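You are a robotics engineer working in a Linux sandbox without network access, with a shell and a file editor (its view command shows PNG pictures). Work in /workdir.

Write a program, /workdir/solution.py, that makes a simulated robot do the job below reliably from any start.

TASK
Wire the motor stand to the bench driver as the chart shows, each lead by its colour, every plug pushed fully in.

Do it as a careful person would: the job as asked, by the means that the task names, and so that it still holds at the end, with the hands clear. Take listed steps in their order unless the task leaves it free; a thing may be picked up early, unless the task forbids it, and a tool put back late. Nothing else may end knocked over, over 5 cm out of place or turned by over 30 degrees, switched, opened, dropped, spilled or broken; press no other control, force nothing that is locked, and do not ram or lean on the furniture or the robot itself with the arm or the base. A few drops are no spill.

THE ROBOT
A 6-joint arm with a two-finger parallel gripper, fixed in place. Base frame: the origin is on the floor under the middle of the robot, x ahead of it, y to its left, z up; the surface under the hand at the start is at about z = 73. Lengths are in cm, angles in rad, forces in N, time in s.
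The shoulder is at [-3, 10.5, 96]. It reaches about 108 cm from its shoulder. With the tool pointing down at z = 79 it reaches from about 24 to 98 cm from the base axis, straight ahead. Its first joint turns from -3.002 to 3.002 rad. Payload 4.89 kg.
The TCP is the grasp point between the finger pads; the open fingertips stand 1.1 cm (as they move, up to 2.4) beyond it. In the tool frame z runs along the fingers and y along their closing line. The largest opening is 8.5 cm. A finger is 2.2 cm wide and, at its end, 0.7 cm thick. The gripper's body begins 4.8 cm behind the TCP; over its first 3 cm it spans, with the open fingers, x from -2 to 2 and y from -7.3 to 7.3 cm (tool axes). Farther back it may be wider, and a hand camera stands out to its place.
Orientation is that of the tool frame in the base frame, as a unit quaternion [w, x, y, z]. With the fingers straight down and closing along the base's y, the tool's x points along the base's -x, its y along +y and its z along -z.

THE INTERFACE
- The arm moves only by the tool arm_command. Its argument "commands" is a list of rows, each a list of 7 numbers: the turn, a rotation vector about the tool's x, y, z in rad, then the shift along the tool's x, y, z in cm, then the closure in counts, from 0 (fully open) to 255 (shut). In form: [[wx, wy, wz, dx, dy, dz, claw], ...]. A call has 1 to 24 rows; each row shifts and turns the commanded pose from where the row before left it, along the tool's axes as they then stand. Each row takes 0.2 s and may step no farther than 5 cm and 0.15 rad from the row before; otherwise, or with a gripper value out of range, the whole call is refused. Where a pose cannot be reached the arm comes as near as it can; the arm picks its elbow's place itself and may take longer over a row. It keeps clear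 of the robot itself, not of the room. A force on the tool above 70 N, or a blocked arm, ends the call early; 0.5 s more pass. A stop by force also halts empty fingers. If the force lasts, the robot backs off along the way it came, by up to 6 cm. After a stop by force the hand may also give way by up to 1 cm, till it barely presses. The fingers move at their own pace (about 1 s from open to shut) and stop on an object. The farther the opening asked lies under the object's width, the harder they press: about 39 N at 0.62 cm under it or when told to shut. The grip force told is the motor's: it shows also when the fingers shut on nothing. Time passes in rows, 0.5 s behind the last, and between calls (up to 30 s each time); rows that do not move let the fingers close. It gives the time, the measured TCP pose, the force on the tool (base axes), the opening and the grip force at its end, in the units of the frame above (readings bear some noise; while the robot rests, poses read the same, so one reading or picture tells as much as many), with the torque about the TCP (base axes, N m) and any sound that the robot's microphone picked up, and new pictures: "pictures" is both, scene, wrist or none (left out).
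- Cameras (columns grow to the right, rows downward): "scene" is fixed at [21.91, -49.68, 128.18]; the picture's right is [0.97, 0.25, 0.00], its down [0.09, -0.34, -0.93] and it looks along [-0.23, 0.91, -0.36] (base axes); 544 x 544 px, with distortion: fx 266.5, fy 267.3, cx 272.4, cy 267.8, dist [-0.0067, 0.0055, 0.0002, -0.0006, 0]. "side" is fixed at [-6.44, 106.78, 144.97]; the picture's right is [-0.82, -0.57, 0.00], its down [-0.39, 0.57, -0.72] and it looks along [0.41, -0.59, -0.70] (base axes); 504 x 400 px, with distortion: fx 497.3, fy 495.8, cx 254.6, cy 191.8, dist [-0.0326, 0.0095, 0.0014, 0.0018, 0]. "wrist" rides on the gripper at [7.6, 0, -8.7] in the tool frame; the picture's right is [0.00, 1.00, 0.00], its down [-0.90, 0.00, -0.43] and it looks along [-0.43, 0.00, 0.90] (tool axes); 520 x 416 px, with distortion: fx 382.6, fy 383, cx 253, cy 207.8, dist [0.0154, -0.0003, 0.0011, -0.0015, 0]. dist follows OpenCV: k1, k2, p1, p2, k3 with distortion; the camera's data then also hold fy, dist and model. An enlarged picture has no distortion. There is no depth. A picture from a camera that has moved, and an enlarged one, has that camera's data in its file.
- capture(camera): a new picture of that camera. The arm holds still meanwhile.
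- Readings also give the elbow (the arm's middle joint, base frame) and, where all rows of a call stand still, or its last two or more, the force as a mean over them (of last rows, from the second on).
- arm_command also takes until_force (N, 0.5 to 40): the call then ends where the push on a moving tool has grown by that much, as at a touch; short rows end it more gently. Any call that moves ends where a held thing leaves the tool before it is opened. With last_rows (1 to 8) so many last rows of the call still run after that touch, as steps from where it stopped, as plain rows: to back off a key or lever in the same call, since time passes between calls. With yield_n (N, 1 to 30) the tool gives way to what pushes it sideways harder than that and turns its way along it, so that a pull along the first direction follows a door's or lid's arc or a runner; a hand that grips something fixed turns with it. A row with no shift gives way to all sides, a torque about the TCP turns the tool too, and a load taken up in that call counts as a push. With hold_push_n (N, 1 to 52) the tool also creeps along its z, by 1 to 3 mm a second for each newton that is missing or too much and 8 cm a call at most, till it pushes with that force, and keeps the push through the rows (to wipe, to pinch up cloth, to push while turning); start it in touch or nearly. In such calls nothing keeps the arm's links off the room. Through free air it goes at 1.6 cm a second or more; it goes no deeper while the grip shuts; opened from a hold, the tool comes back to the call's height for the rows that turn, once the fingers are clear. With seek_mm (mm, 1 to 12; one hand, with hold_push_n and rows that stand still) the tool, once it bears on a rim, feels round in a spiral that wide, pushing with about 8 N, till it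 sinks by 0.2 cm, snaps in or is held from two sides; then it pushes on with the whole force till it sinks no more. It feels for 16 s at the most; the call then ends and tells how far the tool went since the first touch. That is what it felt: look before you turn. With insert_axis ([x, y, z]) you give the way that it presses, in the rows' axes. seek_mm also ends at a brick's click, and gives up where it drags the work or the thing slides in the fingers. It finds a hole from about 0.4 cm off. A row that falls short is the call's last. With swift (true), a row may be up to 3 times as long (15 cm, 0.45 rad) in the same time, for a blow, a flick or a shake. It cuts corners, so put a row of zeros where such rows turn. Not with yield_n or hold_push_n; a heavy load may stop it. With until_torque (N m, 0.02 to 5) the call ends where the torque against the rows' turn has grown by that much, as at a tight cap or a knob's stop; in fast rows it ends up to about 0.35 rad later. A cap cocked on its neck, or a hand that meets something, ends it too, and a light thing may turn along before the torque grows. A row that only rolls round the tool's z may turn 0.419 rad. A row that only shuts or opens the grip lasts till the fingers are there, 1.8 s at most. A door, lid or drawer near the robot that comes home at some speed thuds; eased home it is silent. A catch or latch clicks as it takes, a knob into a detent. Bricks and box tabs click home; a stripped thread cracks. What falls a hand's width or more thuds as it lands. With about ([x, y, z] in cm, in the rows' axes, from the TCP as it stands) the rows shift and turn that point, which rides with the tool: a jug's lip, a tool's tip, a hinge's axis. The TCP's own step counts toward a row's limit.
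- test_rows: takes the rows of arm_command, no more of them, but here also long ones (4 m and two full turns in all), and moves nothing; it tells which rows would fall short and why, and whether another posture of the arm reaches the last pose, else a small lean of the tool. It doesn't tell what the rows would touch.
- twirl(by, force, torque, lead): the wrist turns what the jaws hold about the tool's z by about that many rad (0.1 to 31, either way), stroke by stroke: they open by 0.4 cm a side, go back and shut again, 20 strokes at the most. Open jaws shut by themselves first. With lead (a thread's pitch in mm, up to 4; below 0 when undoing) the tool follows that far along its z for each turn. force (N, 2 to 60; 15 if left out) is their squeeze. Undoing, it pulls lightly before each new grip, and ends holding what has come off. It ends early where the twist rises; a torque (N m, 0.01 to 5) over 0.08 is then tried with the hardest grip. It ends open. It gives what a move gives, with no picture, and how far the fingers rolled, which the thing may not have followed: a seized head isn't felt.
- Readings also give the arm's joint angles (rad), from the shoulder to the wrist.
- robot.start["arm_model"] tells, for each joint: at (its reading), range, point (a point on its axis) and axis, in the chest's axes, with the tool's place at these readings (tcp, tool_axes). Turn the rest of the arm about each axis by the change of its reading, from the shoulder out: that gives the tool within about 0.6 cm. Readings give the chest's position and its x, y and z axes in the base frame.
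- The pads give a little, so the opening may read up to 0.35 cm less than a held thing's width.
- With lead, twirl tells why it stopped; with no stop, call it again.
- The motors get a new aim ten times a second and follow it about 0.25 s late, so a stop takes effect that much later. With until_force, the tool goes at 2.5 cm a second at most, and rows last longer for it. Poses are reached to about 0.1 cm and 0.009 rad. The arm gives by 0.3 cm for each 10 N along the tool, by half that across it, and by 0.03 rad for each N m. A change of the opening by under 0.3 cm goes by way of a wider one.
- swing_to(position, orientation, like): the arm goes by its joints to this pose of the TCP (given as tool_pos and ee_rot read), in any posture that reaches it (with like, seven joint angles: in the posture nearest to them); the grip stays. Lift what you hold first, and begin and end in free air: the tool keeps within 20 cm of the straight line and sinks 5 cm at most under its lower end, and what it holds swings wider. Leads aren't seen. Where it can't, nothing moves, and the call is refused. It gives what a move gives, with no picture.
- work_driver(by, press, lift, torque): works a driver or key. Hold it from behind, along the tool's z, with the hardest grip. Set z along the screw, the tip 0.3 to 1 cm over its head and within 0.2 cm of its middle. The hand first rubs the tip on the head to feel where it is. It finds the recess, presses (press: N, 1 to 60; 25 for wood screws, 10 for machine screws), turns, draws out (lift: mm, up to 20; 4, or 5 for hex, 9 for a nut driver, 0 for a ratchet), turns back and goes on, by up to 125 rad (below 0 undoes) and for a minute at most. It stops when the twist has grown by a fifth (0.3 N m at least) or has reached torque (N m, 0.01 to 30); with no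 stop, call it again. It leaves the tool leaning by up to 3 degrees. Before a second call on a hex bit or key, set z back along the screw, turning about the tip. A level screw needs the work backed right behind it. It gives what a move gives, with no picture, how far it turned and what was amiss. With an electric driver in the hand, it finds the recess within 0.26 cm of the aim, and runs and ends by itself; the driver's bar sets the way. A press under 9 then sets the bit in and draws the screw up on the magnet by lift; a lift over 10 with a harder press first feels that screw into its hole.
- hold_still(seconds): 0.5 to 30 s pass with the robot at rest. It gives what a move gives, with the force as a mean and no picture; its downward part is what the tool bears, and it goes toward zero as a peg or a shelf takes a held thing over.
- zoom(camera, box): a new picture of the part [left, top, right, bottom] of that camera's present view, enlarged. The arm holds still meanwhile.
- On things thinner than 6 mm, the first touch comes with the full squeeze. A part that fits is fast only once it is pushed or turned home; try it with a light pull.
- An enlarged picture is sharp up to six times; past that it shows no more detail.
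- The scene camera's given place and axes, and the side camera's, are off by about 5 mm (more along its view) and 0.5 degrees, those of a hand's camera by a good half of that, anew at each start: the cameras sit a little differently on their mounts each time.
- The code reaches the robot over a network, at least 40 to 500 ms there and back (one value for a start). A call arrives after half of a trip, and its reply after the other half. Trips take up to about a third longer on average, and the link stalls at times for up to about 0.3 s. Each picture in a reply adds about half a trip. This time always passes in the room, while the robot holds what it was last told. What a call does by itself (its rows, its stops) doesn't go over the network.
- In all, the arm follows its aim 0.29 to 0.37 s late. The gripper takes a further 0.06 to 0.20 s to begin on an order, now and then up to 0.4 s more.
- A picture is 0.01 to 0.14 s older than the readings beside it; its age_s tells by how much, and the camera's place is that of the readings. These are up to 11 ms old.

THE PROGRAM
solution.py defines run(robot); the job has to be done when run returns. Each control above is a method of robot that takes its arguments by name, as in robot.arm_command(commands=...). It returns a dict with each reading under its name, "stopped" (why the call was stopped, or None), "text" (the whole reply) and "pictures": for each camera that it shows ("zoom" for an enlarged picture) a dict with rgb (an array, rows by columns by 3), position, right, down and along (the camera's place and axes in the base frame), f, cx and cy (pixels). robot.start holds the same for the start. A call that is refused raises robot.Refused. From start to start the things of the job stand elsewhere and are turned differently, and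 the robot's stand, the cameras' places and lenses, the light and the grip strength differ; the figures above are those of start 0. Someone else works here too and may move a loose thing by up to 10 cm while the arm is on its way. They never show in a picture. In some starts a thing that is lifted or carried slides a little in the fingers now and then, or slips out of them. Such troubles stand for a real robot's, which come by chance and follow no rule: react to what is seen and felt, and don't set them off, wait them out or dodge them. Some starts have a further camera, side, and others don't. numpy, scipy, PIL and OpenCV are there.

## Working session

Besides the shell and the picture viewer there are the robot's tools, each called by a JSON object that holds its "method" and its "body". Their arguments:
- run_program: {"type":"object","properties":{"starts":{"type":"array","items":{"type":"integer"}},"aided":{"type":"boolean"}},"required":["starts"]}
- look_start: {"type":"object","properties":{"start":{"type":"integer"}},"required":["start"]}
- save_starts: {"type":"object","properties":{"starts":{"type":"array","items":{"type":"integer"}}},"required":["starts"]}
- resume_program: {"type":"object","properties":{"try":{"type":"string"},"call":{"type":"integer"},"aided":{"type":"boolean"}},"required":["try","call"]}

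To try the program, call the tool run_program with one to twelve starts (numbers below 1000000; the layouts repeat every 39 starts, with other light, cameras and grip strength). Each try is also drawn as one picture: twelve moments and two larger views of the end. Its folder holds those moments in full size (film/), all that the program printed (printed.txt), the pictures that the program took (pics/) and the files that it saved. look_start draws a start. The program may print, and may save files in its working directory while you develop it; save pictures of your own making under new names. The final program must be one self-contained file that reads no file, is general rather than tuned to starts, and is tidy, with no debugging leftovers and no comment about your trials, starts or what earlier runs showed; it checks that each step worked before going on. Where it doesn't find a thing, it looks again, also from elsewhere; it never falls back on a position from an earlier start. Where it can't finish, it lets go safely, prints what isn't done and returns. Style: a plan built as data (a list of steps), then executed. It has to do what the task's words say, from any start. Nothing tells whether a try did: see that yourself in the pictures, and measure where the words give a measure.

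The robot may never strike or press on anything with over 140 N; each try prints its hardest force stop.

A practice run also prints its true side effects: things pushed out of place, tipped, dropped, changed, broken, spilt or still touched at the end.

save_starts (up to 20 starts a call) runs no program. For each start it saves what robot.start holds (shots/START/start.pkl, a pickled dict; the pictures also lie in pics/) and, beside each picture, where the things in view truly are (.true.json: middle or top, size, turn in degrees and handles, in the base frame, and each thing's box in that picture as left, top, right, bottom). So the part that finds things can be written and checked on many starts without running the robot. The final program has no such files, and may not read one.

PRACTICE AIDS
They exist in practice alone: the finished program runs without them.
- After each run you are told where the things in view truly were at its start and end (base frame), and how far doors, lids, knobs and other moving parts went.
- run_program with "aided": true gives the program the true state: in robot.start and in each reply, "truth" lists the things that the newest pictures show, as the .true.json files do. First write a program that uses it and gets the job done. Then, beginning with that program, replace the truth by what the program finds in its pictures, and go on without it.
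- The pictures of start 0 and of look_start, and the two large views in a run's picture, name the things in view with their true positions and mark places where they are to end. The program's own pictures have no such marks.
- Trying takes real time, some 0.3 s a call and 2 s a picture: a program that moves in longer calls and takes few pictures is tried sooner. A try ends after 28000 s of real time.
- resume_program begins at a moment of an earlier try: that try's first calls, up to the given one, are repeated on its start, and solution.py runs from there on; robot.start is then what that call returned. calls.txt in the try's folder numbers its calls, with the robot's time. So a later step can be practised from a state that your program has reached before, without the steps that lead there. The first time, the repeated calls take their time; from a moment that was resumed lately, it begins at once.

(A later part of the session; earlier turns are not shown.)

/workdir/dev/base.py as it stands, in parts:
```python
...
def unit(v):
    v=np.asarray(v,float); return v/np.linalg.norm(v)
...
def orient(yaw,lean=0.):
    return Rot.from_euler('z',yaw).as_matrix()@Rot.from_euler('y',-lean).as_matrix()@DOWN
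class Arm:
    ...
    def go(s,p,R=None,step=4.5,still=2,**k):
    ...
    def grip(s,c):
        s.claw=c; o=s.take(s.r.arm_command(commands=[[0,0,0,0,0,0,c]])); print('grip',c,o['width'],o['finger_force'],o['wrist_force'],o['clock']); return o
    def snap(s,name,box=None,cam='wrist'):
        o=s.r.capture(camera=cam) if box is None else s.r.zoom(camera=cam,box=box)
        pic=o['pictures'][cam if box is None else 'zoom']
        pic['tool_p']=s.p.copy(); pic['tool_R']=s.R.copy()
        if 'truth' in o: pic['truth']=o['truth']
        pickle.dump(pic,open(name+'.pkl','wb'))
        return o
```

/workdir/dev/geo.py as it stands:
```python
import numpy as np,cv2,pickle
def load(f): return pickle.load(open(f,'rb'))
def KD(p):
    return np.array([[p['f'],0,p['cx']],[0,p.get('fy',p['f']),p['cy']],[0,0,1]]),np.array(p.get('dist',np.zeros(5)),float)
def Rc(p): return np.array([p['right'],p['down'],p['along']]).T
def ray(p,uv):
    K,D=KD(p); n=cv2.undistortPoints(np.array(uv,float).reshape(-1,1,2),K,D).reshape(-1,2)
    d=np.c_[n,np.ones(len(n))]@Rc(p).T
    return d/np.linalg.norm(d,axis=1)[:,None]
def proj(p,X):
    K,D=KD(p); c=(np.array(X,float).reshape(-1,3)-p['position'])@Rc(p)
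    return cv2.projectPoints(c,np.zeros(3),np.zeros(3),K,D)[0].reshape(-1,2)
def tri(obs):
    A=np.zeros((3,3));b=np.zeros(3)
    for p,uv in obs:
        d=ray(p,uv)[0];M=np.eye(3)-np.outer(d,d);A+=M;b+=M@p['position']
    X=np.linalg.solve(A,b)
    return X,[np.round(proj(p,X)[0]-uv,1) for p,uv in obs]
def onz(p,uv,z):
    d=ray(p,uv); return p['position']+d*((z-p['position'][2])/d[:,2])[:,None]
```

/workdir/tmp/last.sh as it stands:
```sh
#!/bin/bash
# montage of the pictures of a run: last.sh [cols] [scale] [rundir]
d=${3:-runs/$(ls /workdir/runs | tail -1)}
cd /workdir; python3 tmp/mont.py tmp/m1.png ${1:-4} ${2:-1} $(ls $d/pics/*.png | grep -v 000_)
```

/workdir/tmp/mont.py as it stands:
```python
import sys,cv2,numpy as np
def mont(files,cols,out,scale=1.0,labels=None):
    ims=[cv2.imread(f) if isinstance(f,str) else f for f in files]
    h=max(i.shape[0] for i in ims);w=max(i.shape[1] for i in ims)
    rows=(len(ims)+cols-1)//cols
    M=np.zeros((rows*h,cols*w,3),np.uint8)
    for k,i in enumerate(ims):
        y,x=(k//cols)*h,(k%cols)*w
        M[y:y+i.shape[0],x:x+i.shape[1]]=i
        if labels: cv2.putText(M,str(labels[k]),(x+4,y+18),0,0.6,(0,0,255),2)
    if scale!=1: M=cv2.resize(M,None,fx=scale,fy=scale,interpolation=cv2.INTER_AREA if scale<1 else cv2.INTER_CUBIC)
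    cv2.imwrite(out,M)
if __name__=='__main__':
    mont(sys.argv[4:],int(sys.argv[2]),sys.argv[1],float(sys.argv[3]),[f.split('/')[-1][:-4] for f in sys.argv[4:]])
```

{"method": "resume_program", "body": {"try": "runs/006_start0", "call": 17, "aided": true}}

```text
start 0: the program ran to its end; ended at 54 s after 32 calls; force stops 0; side effects: none; picture: runs/007_start0/film.png
truly, at the start (base frame, cm): green lead middle [30.3, 62.0, 73.5]; green plug middle [28.8, 81.4, 73.6], turned -167.0 degrees; green plug middle [33.9, 43.1, 73.6], turned 25.0 degrees; grey lead middle [38.6, 53.2, 73.3]; grey plug middle [36.6, 72.8, 73.6], turned -22.0 degrees; grey plug middle [40.6, 33.6, 73.6], turned -112.0 degrees; yellow lead middle [29.1, 54.3, 73.3]; yellow plug middle [30.0, 73.6, 73.8], turned -167.0 degrees; yellow plug middle [30.1, 35.3, 73.6], turned 19.0 degrees; blue lead middle [25.1, 51.6, 73.3]; blue plug middle [25.0, 71.4, 73.6], turned -31.0 degrees; blue plug middle [25.3, 31.8, 73.6], turned -97.0 degrees; dead battery middle [37.1, 14.0, 74.4], turned -82.0 degrees; wiring chart middle [63.6, 55.4, 86.3], turned -90.0 degrees
truly, at the end (base frame, cm): green lead middle [30.3, 62.0, 73.5]; green plug middle [28.8, 81.4, 73.6], turned -167.0 degrees; green plug middle [33.9, 43.1, 73.6], turned 25.0 degrees; grey lead middle [38.6, 53.2, 73.3]; grey plug middle [36.6, 72.8, 73.6], turned -22.0 degrees; grey plug middle [40.6, 33.6, 73.6], turned -112.0 degrees; yellow lead middle [29.1, 54.3, 73.3]; yellow plug middle [30.0, 73.6, 73.8], turned -167.0 degrees; yellow plug middle [30.1, 35.3, 73.6], turned 19.0 degrees; blue lead middle [30.4, 53.4, 74.3]; blue plug middle [25.0, 71.8, 73.6], turned -171.0 degrees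; blue plug middle [43.9, 42.3, 77.0], turned 2.0 degrees; wiring chart middle [63.6, 55.4, 86.3], turned -90.0 degrees; dead battery middle [37.1, 14.0, 74.4], turned -82.0 degrees; white dome middle [42.1, -1.0, 83.6], turned -90.0 degrees; ball robot middle [42.1, -1.0, 79.0], turned -90.0 degrees
6], 90), ([42.4, 42.2, 76.9], 90)]
go [42.   42.2  78.75] at [41.46 42.22 78.88] rot [ 0.002  0.008 -0.004] F [-14.77, 1.69, 5.29] T [0.04, 0.14, 0.07] w 1.19 None t 30.8 []
go [42.2  42.2  78.75] at [41.49 42.23 78.91] rot [ 0.     0.012 -0.004] F [-18.02, 1.36, 6.55] T [0.03, 0.19, 0.03] w 1.19 None t 32.3 []
go [42.4  42.2  78.75] at [42.28 42.29 78.9 ] rot [ 0.002  0.    -0.004] F [-4.33, 0.86, 2.55] T [0.04, 0.03, 0.07] w 1.19 None t 33.8 []
    [([25.1, 71.9, 73.6], 90), ([43.3, 42.3, 77.0], 91)]
go [42.6  42.2  78.75] at [42.4  42.27 78.91] rot [ 0.002  0.004 -0.004] F [-6.81, 0.85, 2.66] T [0.03, 0.07, -0.01] w 1.19 None t 35.4 []
go [42.8  42.2  78.75] at [42.47 42.25 78.91] rot [ 0.004  0.006 -0.002] F [-8.91, 2.27, 3.17] T [0.07, 0.08, 0.06] w 1.19 None t 36.9 []
go [43.   42.2  78.75] at [42.7  42.26 78.92] rot [ 0.004  0.006 -0.002] F [-8.12, 2.52, 2.91] T [0.04, 0.12, 0.08] w 1.19 None t 38.4 []
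    [([25.1, 71.9, 73.6], 90), ([43.7, 42.3, 77.0], 91)]
go [43.2  42.2  78.75] at [42.87 42.26 78.92] rot [ 0.004  0.006 -0.002] F [-8.06, 2.28, 2.91] T [0.07, 0.11, 0.08] w 1.19 None t 40.0 ['heard: snap']
go [43.4  42.2  78.75] at [42.91 42.26 78.93] rot [ 0.002  0.008 -0.002] F [-12.15, 2.43, 4.22] T [0.08, 0.17, 0.03] w 1.19 None t 41.5 []
go [43.6  42.2  78.75] at [42.92 42.27 78.95] rot [ 0.     0.014 -0.002] F [-17.9, 0.93, 5.73] T [0.01, 0.27, 0.03] w 1.19 None t 43.0 []
    [([25.0, 71.8, 73.6], 90), ([43.9, 42.3, 77.0], 90)]
go [43.45 42.2  78.75] at [42.92 42.27 78.94] rot [ 0.002  0.01  -0.002] F [-15.9, 1.16, 6.98] T [0.03, 0.21, 0.01] w 1.19 None t 44.6 []
go [43.3  42.2  78.75] at [42.91 42.26 78.93] rot [ 0.004  0.008 -0.002] F [-9.96, 3.18, 3.56] T [0.08, 0.19, 0.07] w 1.19 None t 46.2 []
go [43.15 42.2  78.75] at [42.9  42.26 78.92] rot [ 0.004  0.006 -0.002] F [-8.34, 3.48, 5.0] T [0.06, 0.11, 0.1] w 1.19 None t 47.7 []
go [43.   42.2  78.75] at [42.89 42.26 78.92] rot [ 0.004  0.002 -0.004] F [-2.4, 2.62, 1.45] T [0.05, 0.08, 0.07] w 1.19 None t 49.2 []
go [42.85 42.2  78.75] at [42.89 42.26 78.91] rot [ 0.004 -0.002 -0.002] F [0.41, 2.88, 0.88] T [0.05, 0.03, 0.1] w 1.19 None t 50.7 []
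    [([25.0, 71.8, 73.6], 90), ([43.9, 42.3, 77.0], 91)]
grip 190 2.18 0.1 [0.3, 0.2, 0.2] 51.9
    [([25.0, 71.8, 73.6], 90), ([43.9, 42.3, 77.0], 91)]
go [42.85 42.2  83.75] at [42.72 42.18 83.87] rot [ 0.004 -0.002 -0.002] F [-0.24, -0.16, 0.51] T [-0.06, 0.0, -0.03] w 2.18 None t 53.5 []
    [([25.0, 71.8, 73.6], 90), ([43.9, 42.3, 77.0], 91)]
```

```bash
cd /workdir; cat runs/$(ls runs | tail -1)/printed.txt | head -12; tmp/last.sh 5 0.7
```

```text
go [40.6  42.2  78.75] at [40.56 42.23 78.81] rot [ 0.     0.    -0.006] F [0.02, 0.05, -0.41] T [-0.01, -0.01, -0.01] w 1.19 None t 20.0 []
go [40.8  42.2  78.75] at [40.76 42.19 78.79] rot [ 0.     0.    -0.006] F [0.06, -0.07, -0.25] T [-0.03, 0.03, 0.02] w 1.19 None t 21.5 []
go [41.   42.2  78.75] at [40.96 42.24 78.81] rot [ 0.     0.    -0.006] F [0.19, -0.03, 0.45] T [0.0, 0.03, 0.01] w 1.19 None t 23.0 []
go [41.2  42.2  78.75] at [41.19 42.19 78.8 ] rot [ 0.     0.    -0.006] F [0.04, -0.05, -0.2] T [0.04, -0.02, 0.01] w 1.19 None t 24.5 []
    [([25.1, 72.1, 73.6], 90), ([42.2, 42.2, 76.8], 90)]
go [41.4  42.2  78.75] at [41.25 42.19 78.79] rot [ 0.     0.    -0.006] F [0.28, 0.07, -0.39] T [0.01, 0.0, 0.01] w 1.19 None t 26.1 []
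go [41.6  42.2  78.75] at [41.4  42.21 78.82] rot [ 0.002  0.004 -0.006] F [-5.1, 0.98, 1.56] T [0.01, 0.05, 0.06] w 1.19 None t 27.6 []
go [41.8  42.2  78.75] at [41.44 42.22 78.86] rot [ 0.     0.006 -0.004] F [-8.22, 1.12, 2.37] T [0.04, 0.1, 0.0] w 1.19 None t 29.2 []
    [([25.1, 72.1, 73.6], 90), ([42.4, 42.2, 76.9], 90)]
go [42.   42.2  78.75] at [41.46 42.22 78.88] rot [ 0.002  0.008 -0.004] F [-14.77, 1.69, 5.29] T [0.04, 0.14, 0.07] w 1.19 None t 30.8 []
go [42.2  42.2  78.75] at [41.49 42.23 78.91] rot [ 0.     0.012 -0.004] F [-18.02, 1.36, 6.55] T [0.03, 0.19, 0.03] w 1.19 None t 32.3 []
go [42.4  42.2  78.75] at [42.28 42.29 78.9 ] rot [ 0.002  0.    -0.004] F [-4.33, 0.86, 2.55] T [0.04, 0.03, 0.07] w 1.19 None t 33.8 []
```

View /workdir/tmp/m1.png

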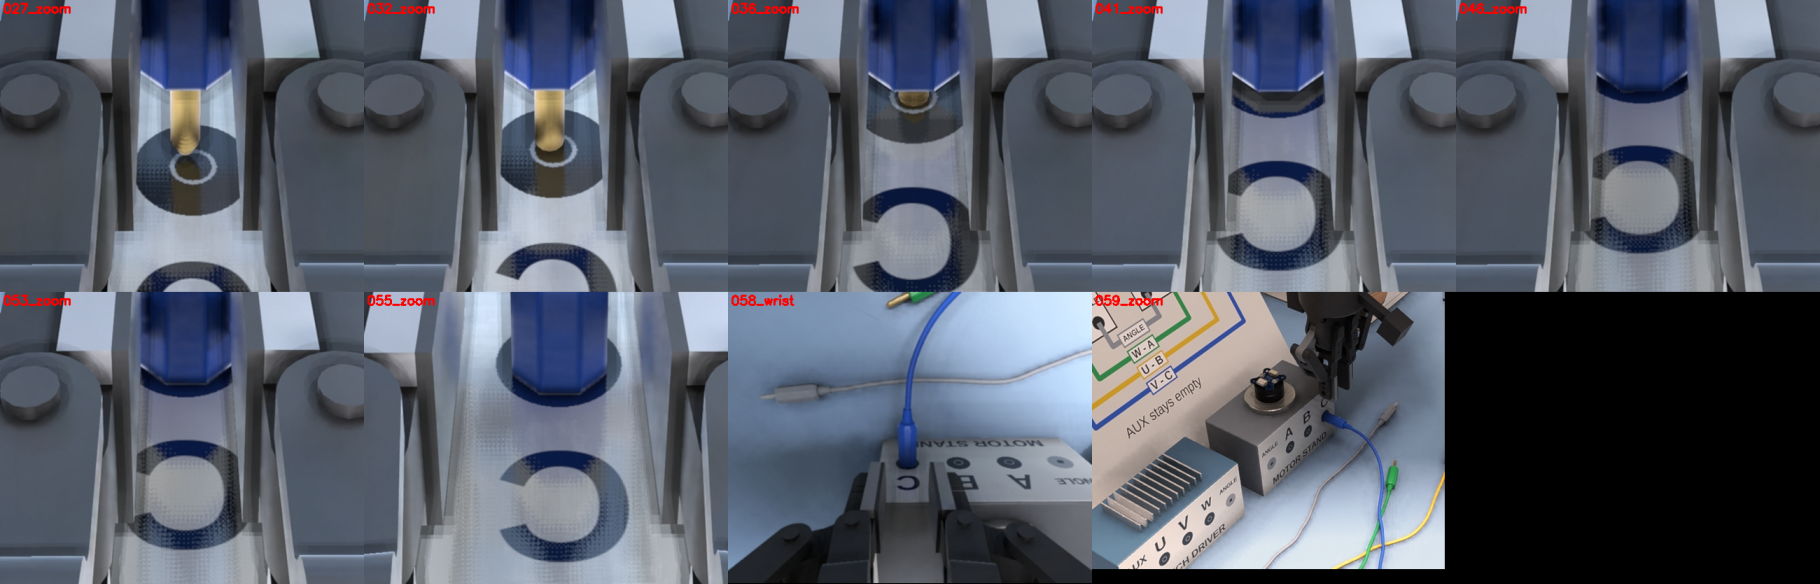

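```bash
cd /workdir; cat dev/base.py - > solution.py <<'E'
import builtins
def run(robot):
    global print
    print=lambda *a,**k:None
    a=Arm(robot)
    def view(name,cam,yaw,lean):
        R=orient(np.radians(yaw),np.radians(lean))
        a.go(np.array(cam)-R@[7.6,0,-8.7],R); a.snap(name)
    a.go([*a.cp[:2],113])
    view('front',[18,56,106],0,22)
    view('chart',[24,56,106],0,50)
    view('top',[34,55,128],0,-15)
    view('topR',[30,38,112],0,-8)
    view('topL',[30,72,112],0,-8)
    view('f1',[28,45,97],20,15)
    view('f2',[28,67,97],-20,15)
E
```

```text
(no output)
```

{"method": "run_program", "body": {"starts": [5,30,33,3,6,15,22,36], "aided": true}}

```text
start 5: the program ran to its end; ended at 21 s after 15 calls; force stops 0; side effects: none; picture: runs/008_start5/film.png
truly, at the start (base frame, cm): green lead middle [42.0, 54.7, 73.3]; green plug middle [41.6, 74.5, 73.6], turned -152.0 degrees; green plug middle [42.3, 34.9, 73.6], turned -133.0 degrees; grey lead middle [39.1, 61.7, 73.3]; grey plug middle [38.3, 81.4, 73.6], turned -26.0 degrees; grey plug middle [39.8, 42.1, 73.6], turned -115.0 degrees; yellow lead middle [30.8, 50.4, 73.3]; yellow plug middle [32.1, 70.2, 73.6], turned -94.0 degrees; yellow plug middle [29.5, 30.7, 73.6], turned -129.0 degrees; blue lead middle [23.6, 54.3, 73.3]; blue plug middle [24.2, 74.1, 73.6], turned -21.0 degrees; blue plug middle [23.0, 34.5, 73.6], turned -129.0 degrees
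truly, at the end (base frame, cm): green lead middle [42.0, 54.7, 73.3]; green plug middle [41.6, 74.5, 73.6], turned -152.0 degrees; green plug middle [42.3, 34.9, 73.6], turned -133.0 degrees; grey lead middle [39.1, 61.7, 73.3]; grey plug middle [38.3, 81.4, 73.6], turned -26.0 degrees; grey plug middle [39.8, 42.1, 73.6], turned -115.0 degrees; yellow lead middle [30.8, 50.4, 73.3]; yellow plug middle [32.1, 70.2, 73.6], turned -94.0 degrees; yellow plug middle [29.5, 30.7, 73.6], turned -129.0 degrees; blue lead middle [23.6, 54.3, 73.3]; blue plug middle [24.2, 74.1, 73.6], turned -21.0 degrees; blue plug middle [23.0, 34.5, 73.6], turned -129.0 degrees; wiring chart middle [64.4, 56.5, 86.3], turned -90.0 degrees; brown spares box right back ear middle [27.9, 103.0, 73.1], turned to 0.0 degrees (shut 90.0, open 0.0); brown spares box right lid wing middle [36.7, 104.1, 73.1], turned to 0.0 degrees (shut 90.0, open 0.0)
truly, parts that move: brown spares box right lid wing turns from 90 (shut) to 0 (open) degrees: 0 at the start, 0 to 0 on the way, 0 at the end; brown spares box right back ear turns from 90 (shut) to 0 (open) degrees: 0 at the start, 0 to 0 on the way, 0 at the end

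start 30: the program ran to its end; ended at 18 s after 15 calls; force stops 0; side effects: none; picture: runs/008_start30/film.png
truly, at the start (base frame, cm): green lead middle [40.9, 60.0, 73.4]; green plug middle [42.7, 79.2, 73.6], turned -167.0 degrees; green plug middle [31.4, 43.4, 74.5], turned -69.0 degrees; grey lead middle [32.1, 67.5, 73.4]; grey plug middle [33.8, 87.0, 73.6], turned -10.0 degrees; grey plug middle [35.1, 48.5, 73.6], turned 117.0 degrees; yellow lead middle [32.2, 51.7, 72.9]; yellow plug middle [21.8, 61.3, 65.1], turned 151.0 degrees; yellow plug middle [40.6, 34.7, 73.6], turned -60.0 degrees; blue lead middle [29.8, 60.4, 73.3]; blue plug middle [27.9, 80.1, 73.6], turned -23.0 degrees; blue plug middle [32.0, 40.7, 73.6], turned -105.0 degrees
truly, at the end (base frame, cm): green lead middle [40.9, 60.0, 73.4]; green plug middle [42.7, 79.2, 73.6], turned -167.0 degrees; green plug middle [31.4, 43.4, 74.5], turned -69.0 degrees; grey lead middle [32.1, 67.5, 73.4]; grey plug middle [33.8, 87.0, 73.6], turned -10.0 degrees; grey plug middle [35.1, 48.5, 73.6], turned 117.0 degrees; yellow lead middle [32.2, 51.7, 72.9]; yellow plug middle [21.8, 61.3, 65.1], turned 151.0 degrees; yellow plug middle [40.6, 34.7, 73.6], turned -60.0 degrees; blue lead middle [29.8, 60.4, 73.3]; blue plug middle [27.9, 80.1, 73.6], turned -23.0 degrees; blue plug middle [32.0, 40.7, 73.6], turned -105.0 degrees; wiring chart middle [69.5, 61.5, 86.3], turned -90.0 degrees; bearing carton middle [29.6, 100.5, 74.0], turned 7.0 degrees

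start 33: the program ran to its end; ended at 23 s after 15 calls; force stops 0; side effects: none; picture: runs/008_start33/film.png
truly, at the start (base frame, cm): green lead middle [50.2, 55.6, 73.3]; green plug middle [50.8, 75.4, 73.6], turned 175.0 degrees; green plug middle [49.7, 35.8, 73.6], turned -172.0 degrees; grey lead middle [53.2, 42.3, 73.3]; grey plug middle [54.0, 62.0, 73.6], turned -40.0 degrees; grey plug middle [53.6, 22.6, 73.6], turned -49.0 degrees; yellow lead middle [40.6, 41.7, 73.3]; yellow plug middle [41.6, 61.4, 73.6], turned -93.0 degrees; yellow plug middle [39.5, 21.9, 73.6], turned -129.0 degrees; blue lead middle [38.0, 47.8, 73.3]; blue plug middle [37.5, 67.6, 73.6], turned -17.0 degrees; blue plug middle [38.5, 28.1, 73.6], turned -126.0 degrees
truly, at the end (base frame, cm): green lead middle [50.2, 55.6, 73.3]; green plug middle [50.8, 75.4, 73.6], turned 175.0 degrees; green plug middle [49.7, 35.8, 73.6], turned -172.0 degrees; grey lead middle [53.2, 42.3, 73.3]; grey plug middle [54.0, 62.0, 73.6], turned -40.0 degrees; grey plug middle [53.6, 22.6, 73.6], turned -49.0 degrees; yellow lead middle [40.6, 41.7, 73.3]; yellow plug middle [41.6, 61.4, 73.6], turned -93.0 degrees; yellow plug middle [39.5, 21.9, 73.6], turned -129.0 degrees; blue lead middle [38.0, 47.8, 73.3]; blue plug middle [37.5, 67.6, 73.6], turned -17.0 degrees; blue plug middle [38.5, 28.1, 73.6], turned -126.0 degrees; bearing carton middle [34.6, 90.5, 74.0], turned 7.0 degrees; sensor carton middle [21.6, 90.5, 73.9], turned -6.0 degrees; brown spares box right back ear middle [37.9, 98.0, 73.1], turned to 0.0 degrees (shut 90.0, open 0.0); wiring chart middle [74.4, 51.9, 86.3], turned -90.0 degrees
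truly, parts that move: brown spares box right back ear turns from 90 (shut) to 0 (open) degrees: 0 at the start, 0 to 0 on the way, 0 at the end; brown spares box right side turns from 90 (shut) to 0 (open) degrees: 0 at the start, 0 to 0 on the way, 0 at the end

start 3: the program ran to its end; ended at 20 s after 15 calls; force stops 0; side effects: none; picture: runs/008_start3/film.png
truly, at the start (base frame, cm): green lead middle [37.8, 61.0, 73.3]; green plug middle [38.0, 80.8, 73.6], turned -161.0 degrees; green plug middle [37.5, 41.2, 73.6], turned -148.0 degrees; grey lead middle [33.9, 63.8, 73.3]; grey plug middle [34.1, 83.5, 73.6], turned 11.0 degrees; grey plug middle [33.9, 44.2, 73.6], turned 61.0 degrees; yellow lead middle [30.3, 63.5, 73.3]; yellow plug middle [30.7, 83.3, 73.6], turned -131.0 degrees; yellow plug middle [29.9, 43.7, 73.6], turned -145.0 degrees; blue lead middle [32.3, 50.7, 73.4]; blue plug middle [36.9, 69.6, 73.6], turned 70.0 degrees; blue plug middle [30.2, 31.2, 73.6], turned -13.0 degrees; wiring chart middle [63.9, 61.8, 86.3], turned -91.0 degrees; dead battery middle [37.1, 19.0, 74.4], turned -82.0 degrees; white dome middle [42.1, 4.0, 83.6], turned -90.0 degrees
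truly, at the end (base frame, cm): green lead middle [37.8, 61.0, 73.3]; green plug middle [38.0, 80.8, 73.6], turned -161.0 degrees; green plug middle [37.5, 41.2, 73.6], turned -148.0 degrees; grey lead middle [33.9, 63.8, 73.3]; grey plug middle [34.1, 83.5, 73.6], turned 11.0 degrees; grey plug middle [33.9, 44.2, 73.6], turned 61.0 degrees; yellow lead middle [30.3, 63.5, 73.3]; yellow plug middle [30.7, 83.3, 73.6], turned -131.0 degrees; yellow plug middle [29.9, 43.7, 73.6], turned -145.0 degrees; blue lead middle [32.3, 50.7, 73.4]; blue plug middle [36.9, 69.6, 73.6], turned 70.0 degrees; blue plug middle [30.2, 31.2, 73.6], turned -13.0 degrees; wiring chart middle [63.9, 61.8, 86.3], turned -91.0 degrees; bearing carton middle [24.6, 100.5, 74.0], turned 7.0 degrees

start 6: the program ran to its end; ended at 27 s after 15 calls; force stops 0; side effects: none; picture: runs/008_start6/film.png
truly, at the start (base frame, cm): green lead middle [43.7, 65.5, 73.3]; green plug middle [42.1, 85.3, 73.6], turned -147.0 degrees; green plug middle [45.3, 45.8, 73.6], turned -101.0 degrees; grey lead middle [33.3, 71.9, 73.5]; grey plug middle [28.5, 90.4, 73.6], turned 1.0 degrees; grey plug middle [44.8, 56.3, 74.0], turned -136.0 degrees; yellow lead middle [36.8, 60.3, 73.3]; yellow plug middle [33.3, 79.8, 73.6], turned -3.0 degrees; yellow plug middle [40.5, 40.9, 73.6], turned -138.0 degrees; blue lead middle [32.3, 71.2, 73.5]; blue plug middle [32.4, 90.9, 73.6], turned -39.0 degrees; blue plug middle [32.0, 51.4, 73.6], turned -165.0 degrees
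truly, at the end (base frame, cm): green lead middle [43.7, 65.5, 73.3]; green plug middle [42.1, 85.3, 73.6], turned -147.0 degrees; green plug middle [45.3, 45.8, 73.6], turned -101.0 degrees; grey lead middle [33.3, 71.9, 73.5]; grey plug middle [28.5, 90.4, 73.6], turned 1.0 degrees; grey plug middle [44.8, 56.3, 74.0], turned -136.0 degrees; yellow lead middle [36.8, 60.3, 73.3]; yellow plug middle [33.3, 79.8, 73.6], turned -3.0 degrees; yellow plug middle [40.5, 40.9, 73.6], turned -138.0 degrees; blue lead middle [32.3, 71.2, 73.5]; blue plug middle [32.4, 90.9, 73.6], turned -39.0 degrees; blue plug middle [32.0, 51.4, 73.6], turned -165.0 degrees; wiring chart middle [69.0, 67.1, 86.3], turned -89.0 degrees; dead battery middle [42.1, 24.0, 74.4], turned -82.0 degrees

start 15: the program ran to its end; ended at 20 s after 15 calls; force stops 0; side effects: none; picture: runs/008_start15/film.png
truly, at the start (base frame, cm): green lead middle [40.8, 51.3, 73.5]; green plug middle [31.6, 68.6, 73.6], turned -160.0 degrees; green plug middle [44.2, 32.3, 73.6], turned 17.0 degrees; grey lead middle [39.3, 50.1, 73.7]; grey plug middle [41.9, 69.6, 73.6], turned 171.0 degrees; grey plug middle [38.9, 30.5, 73.6], turned 7.0 degrees; yellow lead middle [34.9, 58.3, 73.3]; yellow plug middle [39.7, 77.5, 73.6], turned -145.0 degrees; yellow plug middle [29.6, 39.3, 73.6], turned -64.0 degrees; blue lead middle [28.0, 62.5, 73.3]; blue plug middle [30.8, 82.1, 73.6], turned -27.0 degrees; blue plug middle [25.3, 42.9, 73.6], turned -136.0 degrees; white dome middle [42.1, -1.0, 83.6], turned -90.0 degrees; ball robot leaflet middle [64.0, -1.0, 86.3], turned -90.0 degrees; ball robot middle [42.1, -1.0, 79.0], turned -90.0 degrees; dead battery middle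 [37.1, 14.0, 74.4], turned -82.0 degrees
truly, at the end (base frame, cm): green lead middle [40.8, 51.3, 73.5]; green plug middle [31.6, 68.6, 73.6], turned -160.0 degrees; green plug middle [44.2, 32.3, 73.6], turned 17.0 degrees; grey lead middle [39.3, 50.1, 73.7]; grey plug middle [41.9, 69.6, 73.6], turned 171.0 degrees; grey plug middle [38.9, 30.5, 73.6], turned 7.0 degrees; yellow lead middle [34.9, 58.3, 73.3]; yellow plug middle [39.7, 77.5, 73.6], turned -145.0 degrees; yellow plug middle [29.6, 39.3, 73.6], turned -64.0 degrees; blue lead middle [28.0, 62.5, 73.3]; blue plug middle [30.8, 82.1, 73.6], turned -27.0 degrees; blue plug middle [25.3, 42.9, 73.6], turned -136.0 degrees; wiring chart middle [64.3, 55.8, 86.3], turned -89.0 degrees; bearing carton middle [24.6, 95.5, 74.0], turned 7.0 degrees; sensor carton middle [11.6, 95.5, 73.9], turned -6.0 degrees; brown spares box right back ear middle [27.9, 103.0, 73.1], turned to 0.0 degrees (shut 90.0, open 0.0)
truly, parts that move: brown spares box right lid wing turns from 90 (shut) to 0 (open) degrees: 0 at the start, 0 to 0 on the way, 0 at the end; brown spares box right back ear turns from 90 (shut) to 0 (open) degrees: 0 at the start, 0 to 0 on the way, 0 at the end

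start 22: the program ran to its end; ended at 20 s after 15 calls; force stops 0; side effects: none; picture: runs/008_start22/film.png
truly, at the start (base frame, cm): green lead middle [50.3, 42.5, 73.3]; green plug middle [50.0, 62.3, 73.6], turned -63.0 degrees; green plug middle [49.7, 22.6, 73.6], turned -8.0 degrees; grey lead middle [44.7, 45.0, 73.3]; grey plug middle [46.3, 64.6, 73.6], turned -97.0 degrees; grey plug middle [43.1, 25.3, 73.6], turned -117.0 degrees; yellow lead middle [48.9, 34.2, 73.3]; yellow plug middle [46.4, 53.8, 73.6], turned -95.0 degrees; yellow plug middle [52.4, 14.6, 73.6], turned -125.0 degrees; blue lead middle [32.9, 40.5, 73.3]; blue plug middle [32.5, 60.3, 73.6], turned -18.0 degrees; blue plug middle [33.3, 20.7, 73.6], turned -126.0 degrees
truly, at the end (base frame, cm): green lead middle [50.3, 42.5, 73.3]; green plug middle [50.0, 62.3, 73.6], turned -63.0 degrees; green plug middle [49.7, 22.6, 73.6], turned -8.0 degrees; grey lead middle [44.7, 45.0, 73.3]; grey plug middle [46.3, 64.6, 73.6], turned -97.0 degrees; grey plug middle [43.1, 25.3, 73.6], turned -117.0 degrees; yellow lead middle [48.9, 34.2, 73.3]; yellow plug middle [46.4, 53.8, 73.6], turned -95.0 degrees; yellow plug middle [52.4, 14.6, 73.6], turned -125.0 degrees; blue lead middle [32.9, 40.5, 73.3]; blue plug middle [32.5, 60.3, 73.6], turned -18.0 degrees; blue plug middle [33.3, 20.7, 73.6], turned -126.0 degrees; bearing carton middle [34.6, 85.5, 74.0], turned 7.0 degrees; sensor carton middle [21.6, 85.5, 73.9], turned -6.0 degrees; brown spares box right back ear middle [37.9, 93.0, 73.1], turned to 0.0 degrees (shut 90.0, open 0.0); brown spares box right side middle [28.9, 93.0, 73.1], turned to 0.0 degrees (shut 90.0, open 0.0)
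truly, parts that move: brown spares box right back ear turns from 90 (shut) to 0 (open) degrees: 0 at the start, 0 to 0 on the way, 0 at the end; brown spares box right side turns from 90 (shut) to 0 (open) degrees: 0 at the start, 0 to 0 on the way, 0 at the end

start 36: the program ran to its end; ended at 21 s after 15 calls; force stops 0; side effects: none; picture: runs/008_start36/film.png
truly, at the start (base frame, cm): green lead middle [48.5, 64.6, 73.5]; green plug middle [49.9, 83.9, 73.6], turned 169.0 degrees; green plug middle [55.6, 47.2, 73.6], turned 129.0 degrees; grey lead middle [49.6, 57.6, 73.5]; grey plug middle [46.2, 76.8, 73.6], turned 174.0 degrees; grey plug middle [57.7, 39.8, 73.6], turned 26.0 degrees; yellow lead middle [51.1, 56.0, 73.3]; yellow plug middle [52.2, 75.5, 73.6], turned -1.0 degrees; yellow plug middle [48.8, 36.5, 73.6], turned -8.0 degrees; blue lead middle [34.0, 68.1, 73.3]; blue plug middle [32.7, 87.9, 73.6], turned -15.0 degrees; blue plug middle [35.2, 48.4, 73.6], turned -124.0 degrees; white dome middle [52.1, 9.0, 83.6], turned -90.0 degrees; dead battery middle [47.1, 24.0, 74.4], turned -82.0 degrees; ball robot middle [52.1, 9.0, 79.0], turned -90.0 degrees; ball robot leaflet middle [74.0, 9.0, 86.3], turned -90.0 degrees
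truly, at the end (base frame, cm): green lead middle [48.5, 64.6, 73.5]; green plug middle [49.9, 83.9, 73.6], turned 169.0 degrees; green plug middle [55.6, 47.2, 73.6], turned 129.0 degrees; grey lead middle [49.6, 57.6, 73.5]; grey plug middle [46.2, 76.8, 73.6], turned 174.0 degrees; grey plug middle [57.7, 39.8, 73.6], turned 26.0 degrees; yellow lead middle [51.1, 56.0, 73.3]; yellow plug middle [52.2, 75.5, 73.6], turned -1.0 degrees; yellow plug middle [48.8, 36.5, 73.6], turned -8.0 degrees; blue lead middle [34.0, 68.1, 73.3]; blue plug middle [32.7, 87.9, 73.6], turned -15.0 degrees; blue plug middle [35.2, 48.4, 73.6], turned -124.0 degrees; wiring chart middle [74.5, 66.5, 86.3], turned -90.0 degrees; dead battery middle [47.1, 24.0, 74.4], turned -82.0 degrees
```

```bash
cd /workdir; ls runs; python3 - <<'E'
import sys,glob,pickle,cv2
sys.path.insert(0,'tmp')
from mont import *
D=sorted(glob.glob('runs/*/topR.pkl'))
ims=[];lab=[]
for d in D:
    for n in ['front','top']:
        ims.append(pickle.load(open(d.replace('topR',n),'rb'))['rgb'][...,::-1]); lab.append(d.split('/')[1][4:]+' '+n)
mont(ims,4,'tmp/m1.png',1,lab)
E
```

```text
002_start1
004_start0
005_start0
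006_start0
007_start0
008_start15
008_start22
008_start3
008_start30
008_start33
008_start36
008_start5
008_start6
```

View /workdir/tmp/m1.png

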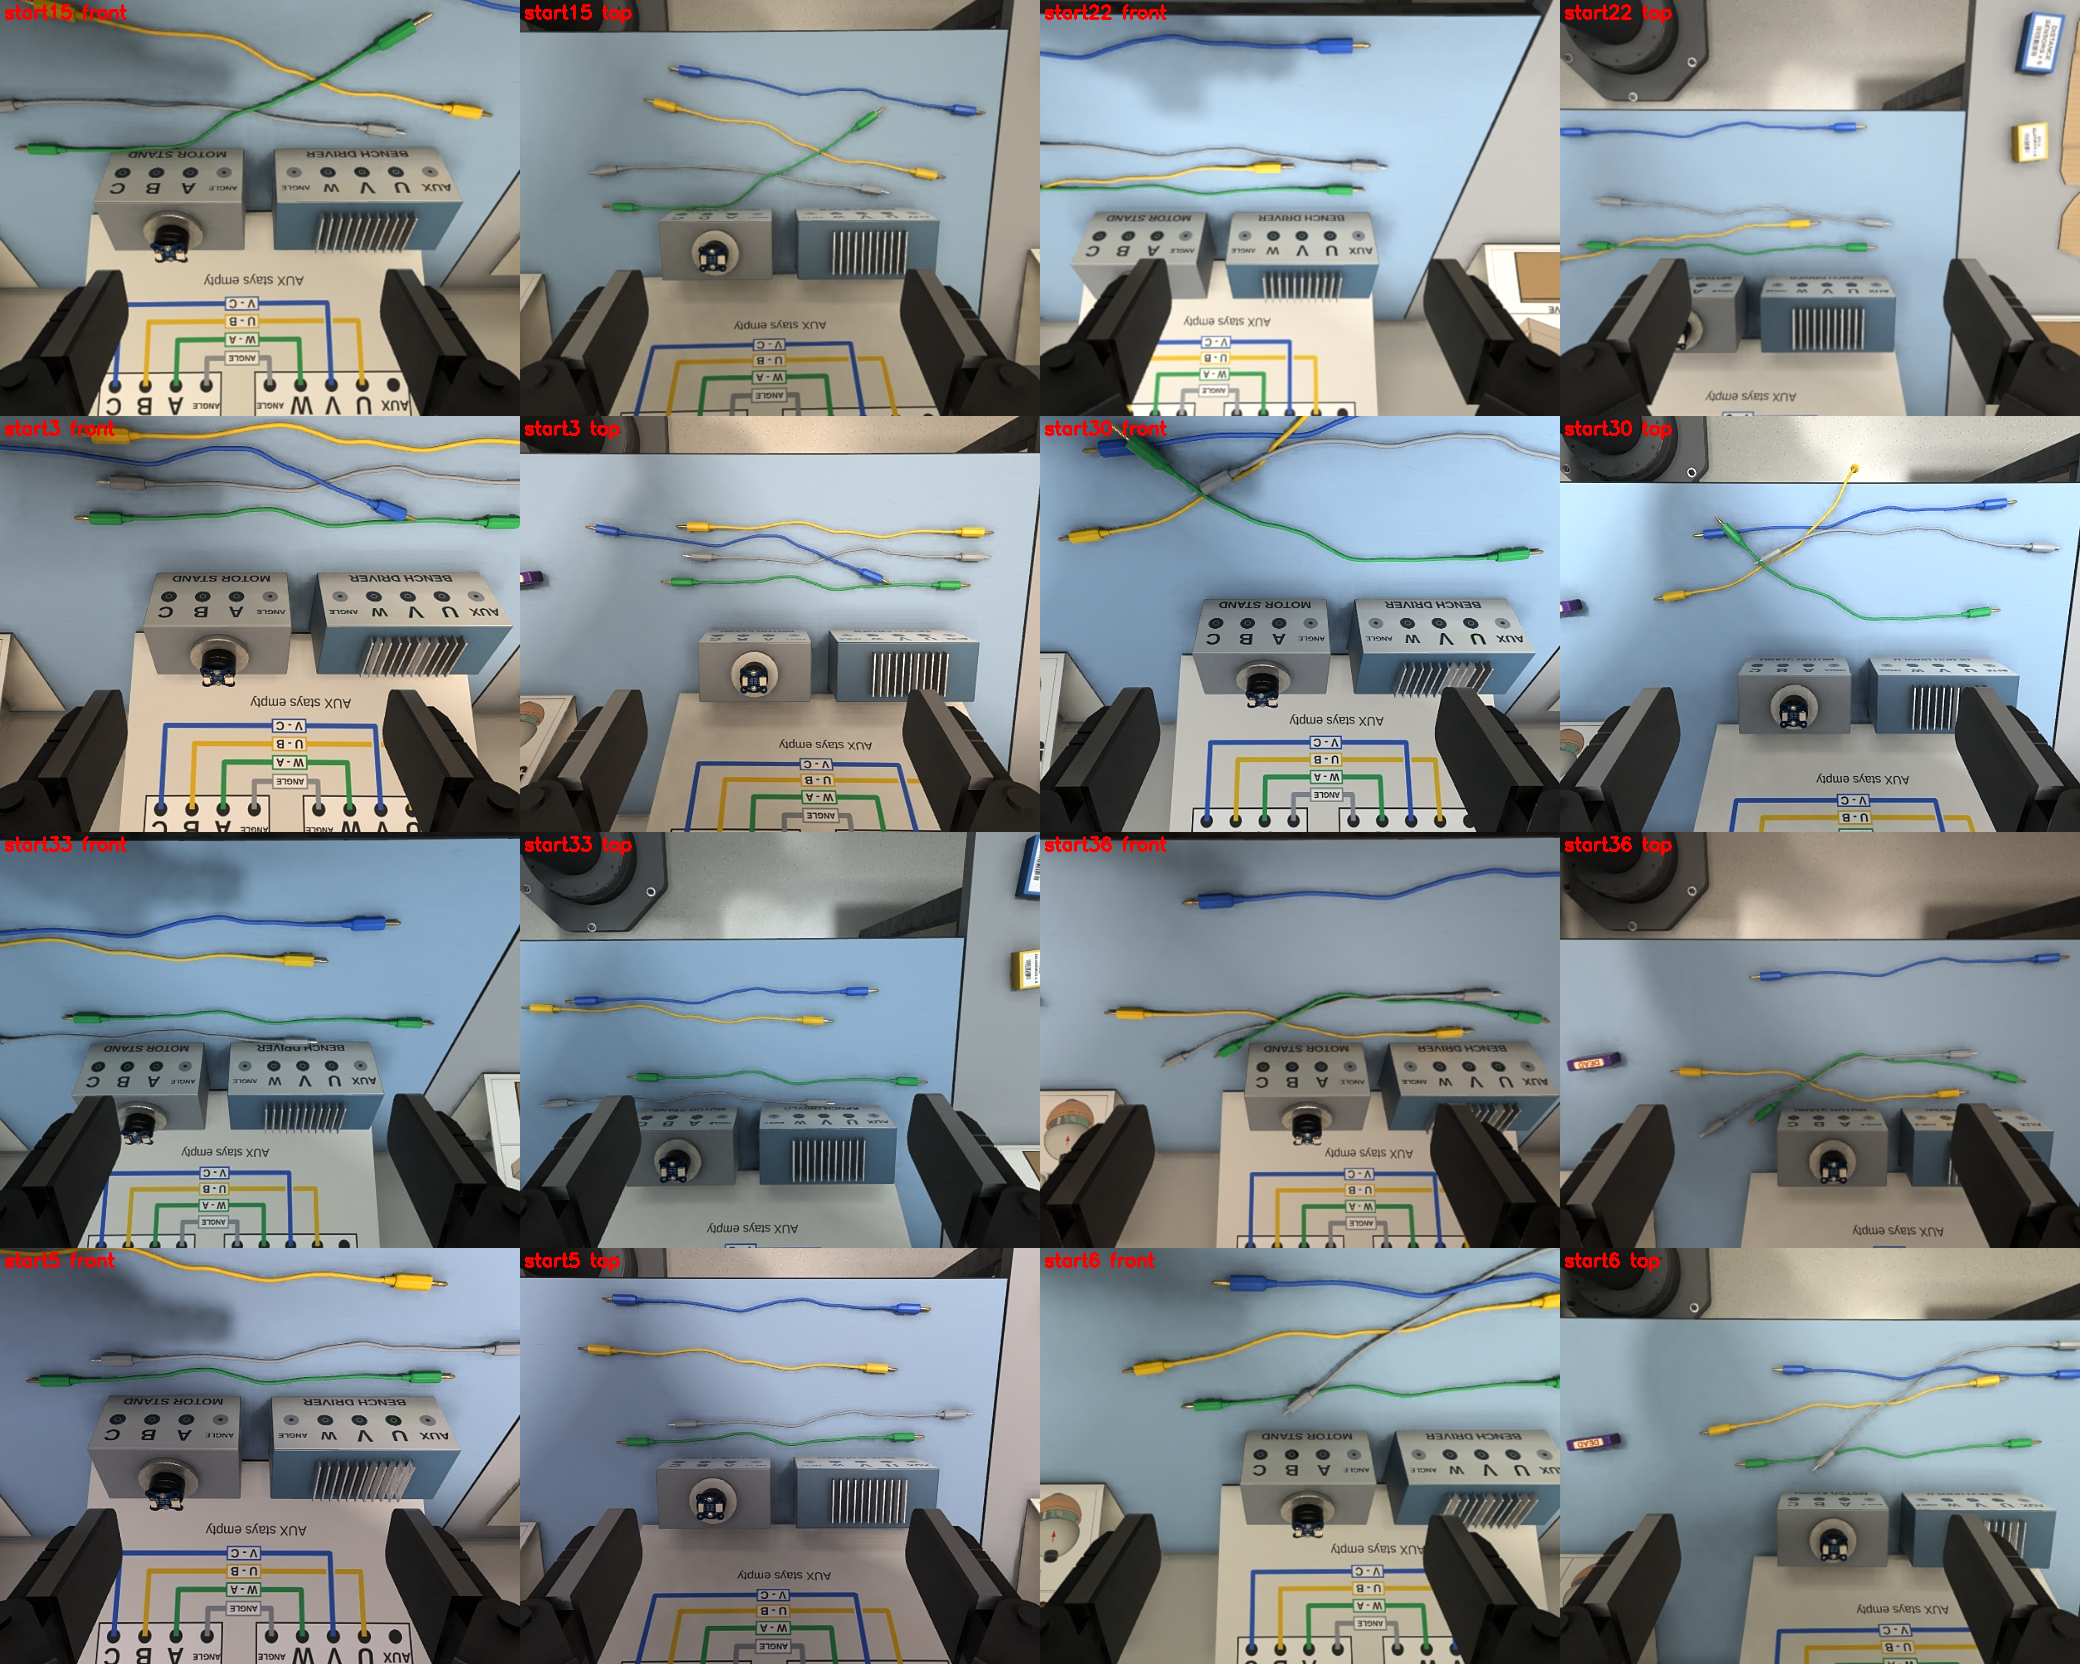

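```bash
cd /workdir; cat dev/base.py - > solution.py <<'E'
def run(robot):
    a=Arm(robot)
    sc=robot.start['pictures']['scene']
    P=np.array([45,12,103.]); d=unit(P+[0,0,8]-sc['position']); z=unit(np.array([0,0,-1.])+d*d[2]); x=np.cross(d,z)
    if x[0]>0: x=-x
    R=np.array([x,np.cross(z,x),z]).T
    a.claw=190
    a.go([32,40,110]); a.go(P,R)
    c=P+[0,0,8]-sc['position']; u=sc['cx']+sc['f']*(c@sc['right'])/(c@sc['along']); v=sc['cy']+sc['f']*(c@sc['down'])/(c@sc['along'])
    box=[int(u-62),int(v-62),int(u+62),int(v+62)]
    a.snap('g1',box,'scene')
    a.go(P,R@Rot.from_rotvec([0,0,np.pi/2]).as_matrix())
    a.snap('g2',box,'scene')
    R=orient(-np.pi/2); a.claw=180
    a.go([25.3,32.9,100],R);a.go([25.3,32.9,78],R)
    a.go([25.3,32.9,75.5],R); a.grip(255)
    for p,yaw in [([25.3,40,92],-90),([25.3,55,103],-60),([25.3,66,112],0),([25.3,66,120],0),([32,55,120],0),([32,55,110],0),([33,42,97],-60),([34,22,80],-90)]:
        a.go(p,orient(np.radians(yaw)),step=2); o=a.snap('s',cam='side'); print([(t['centre'],t['tilt']) for t in o['truth'] if t['name']=='blue plug'])
E
```

```text
(no output)
```

{"method": "run_program", "body": {"starts": [0], "aided": true}}

```text
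start 0: the program ran to its end; ended at 38 s after 25 calls; force stops 0; side effects: rig blue b is still touched; picture: runs/009_start0/film.png
truly, at the start (base frame, cm): green lead middle [30.3, 62.0, 73.5]; green plug middle [28.8, 81.4, 73.6], turned -167.0 degrees; green plug middle [33.9, 43.1, 73.6], turned 25.0 degrees; grey lead middle [38.6, 53.2, 73.3]; grey plug middle [36.6, 72.8, 73.6], turned -22.0 degrees; grey plug middle [40.6, 33.6, 73.6], turned -112.0 degrees; yellow lead middle [29.1, 54.3, 73.3]; yellow plug middle [30.0, 73.6, 73.8], turned -167.0 degrees; yellow plug middle [30.1, 35.3, 73.6], turned 19.0 degrees; blue lead middle [25.1, 51.6, 73.3]; blue plug middle [25.0, 71.4, 73.6], turned -31.0 degrees; blue plug middle [25.3, 31.8, 73.6], turned -97.0 degrees; dead battery middle [37.1, 14.0, 74.4], turned -82.0 degrees; wiring chart middle [63.6, 55.4, 86.3], turned -90.0 degrees
truly, at the end (base frame, cm): green lead middle [30.3, 62.0, 73.5]; green plug middle [28.8, 81.4, 73.6], turned -167.0 degrees; green plug middle [33.9, 43.1, 73.6], turned 25.0 degrees; grey lead middle [38.6, 53.2, 73.3]; grey plug middle [36.6, 72.8, 73.6], turned -22.0 degrees; grey plug middle [40.6, 33.6, 73.6], turned -112.0 degrees; yellow lead middle [29.2, 54.2, 73.3]; yellow plug middle [30.0, 73.6, 73.8], turned -167.0 degrees; yellow plug middle [30.1, 35.1, 73.6], turned 17.0 degrees; blue lead middle [27.3, 37.2, 74.2]; blue plug middle [26.7, 54.1, 73.6], turned -27.0 degrees; blue plug middle [34.0, 20.6, 78.1], turned -85.0 degrees; dead battery middle [37.1, 14.0, 74.4], turned -82.0 degrees; ball robot middle [42.1, -1.0, 79.0], turned -90.0 degrees; white dome middle [42.1, -1.0, 83.6], turned -90.0 degrees; ball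 robot leaflet middle [64.0, -1.0, 86.3], turned -90.0 degrees
go [ 32.  40. 110.] at [ 32.01  40.13 110.08] rot [ 0.004 -0.004 -0.   ] F [-0.35, -0.22, 0.7] T [0.01, 0.0, -0.02] w 2.11 None t 1.6 []
go [ 45.  12. 103.] at [ 44.92  12.03 103.11] rot [ 0.002 -0.002 -0.   ] F [0.35, -0.84, -0.2] T [-0.02, -0.03, -0.01] w 2.11 None t 4.3 []
go [ 45.  12. 103.] at [ 45.08  11.96 102.96] rot [-0.003  0.002 -0.002] F [-0.18, -0.02, -0.15] T [-0.02, 0.02, 0.01] w 2.11 None t 7.9 []
go [ 25.3  32.9 100. ] at [25.08 32.74 99.82] rot [ 0.003  0.    -0.   ] F [-0.55, 1.12, -0.04] T [0.0, 0.04, 0.02] w 2.52 None t 10.5 []
go [25.3 32.9 78. ] at [25.27 33.11 77.98] rot [ 0.003  0.    -0.   ] F [0.65, 0.62, -0.56] T [-0.02, 0.01, 0.01] w 2.52 None t 12.6 []
go [25.3 32.9 75.5] at [25.38 33.04 75.41] rot [ 0.003  0.    -0.   ] F [0.29, 0.23, 0.43] T [0.0, -0.02, 0.0] w 2.52 None t 13.9 []
grip 255 1.18 38.7 [0.0, 0.2, 0.7] 15.4
go [25.3 40.  92. ] at [25.35 39.88 91.94] rot [ 0.003  0.    -0.   ] F [-0.42, -0.26, -0.01] T [-0.01, -0.01, -0.01] w 1.18 None t 18.4 []
[([25.1, 72.4, 73.6], 90), ([25.4, 38.6, 90.1], 92)]
go [ 25.3  55.  103. ] at [ 25.19  55.02 102.92] rot [ 0.006 -0.001 -0.002] F [0.16, 0.4, -0.13] T [0.0, -0.01, -0.06] w 1.18 None t 21.6 []
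[([24.2, 72.8, 73.8], 73), ([25.8, 53.9, 101.1], 92)]
go [ 25.3  66.  112. ] at [ 25.4   65.95 111.91] rot [-0.004  0.    -0.004] F [0.01, -0.01, 0.22] T [-0.01, 0.01, -0.01] w 1.18 None t 24.4 []
[([21.3, 69.7, 75.3], 8), ([26.7, 65.9, 110.1], 92)]
go [ 25.3  66.  120. ] at [ 25.37  66.02 119.92] rot [-0.004  0.    -0.004] F [-0.32, -0.23, -0.09] T [0.0, 0.0, 0.02] w 1.18 None t 26.4 []
[([18.0, 64.4, 83.3], 4), ([26.6, 66.0, 118.1], 92)]
go [ 32.  55. 120.] at [ 32.1   55.01 119.96] rot [-0.004  0.    -0.004] F [0.12, -0.33, -0.37] T [-0.02, 0.0, 0.02] w 1.18 None t 29.0 []
[([22.7, 59.7, 83.8], 8), ([33.4, 55.0, 118.1], 92)]
go [ 32.  55. 110.] at [ 31.99  55.06 109.83] rot [-0.004  0.    -0.004] F [0.15, 0.39, -0.61] T [-0.01, -0.02, -0.01] w 1.18 None t 31.2 []
[([27.8, 52.2, 74.9], 35), ([33.3, 55.0, 108.0], 92)]
go [33. 42. 97.] at [33.12 42.08 97.03] rot [-0.003  0.002 -0.   ] F [0.18, -0.32, -0.4] T [0.0, -0.01, -0.02] w 1.18 None t 34.4 []
[([26.9, 52.2, 73.6], 88), ([33.8, 41.0, 95.2], 93)]
go [34. 22. 80.] at [34.01 21.89 79.91] rot [ 0.001  0.004 -0.   ] F [0.09, -0.12, -0.1] T [0.02, -0.01, -0.01] w 1.18 None t 38.4 []
[([26.7, 54.1, 73.6], 90), ([34.0, 20.6, 78.1], 92)]
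```

```bash
cd /workdir; python3 - <<'E'
import sys,glob,pickle,cv2
sys.path[:0]=['tmp','dev']
from mont import *
from geo import *
d=sorted(glob.glob('runs/*/g1.pkl'))[-1][:-6]
ims=[]
for n,ax in(('g1',0),('g2',1)):
    p=load(d+n+'.pkl'); g=np.arange(-12,12,1/30); h=np.arange(-22,4,1/30)
    U,Vv=np.meshgrid(g,h)
    X=p['tool_p']+U[...,None]*p['tool_R'][:,ax]+Vv[...,None]*p['tool_R'][:,2]
    uv=proj(p,X).reshape(*U.shape,2).astype(np.float32)
    I=cv2.remap(p['rgb'][...,::-1],uv[...,0],uv[...,1],cv2.INTER_CUBIC); I=(255*(I/255.)**0.6).astype(np.uint8).copy()
    for k in range(-12,12,2): cv2.line(I,((k+12)*30,0),((k+12)*30,999),(0,200,0),1); cv2.putText(I,str(k),((k+12)*30+2,775),0,.45,(0,0,255),1)
    for k in range(-22,4,2): cv2.line(I,(0,(k+22)*30),(999,(k+22)*30),(0,200,0),1); cv2.putText(I,str(k),(2,(k+22)*30-2),0,.45,(0,0,255),1)
    ims.append(I)
mont(ims,2,'tmp/m1.png',1)
mont(sorted(glob.glob(d+'pics/*side.png'))[1:],4,'tmp/m2.png',0.8)
E
```

```text
(no output)
```

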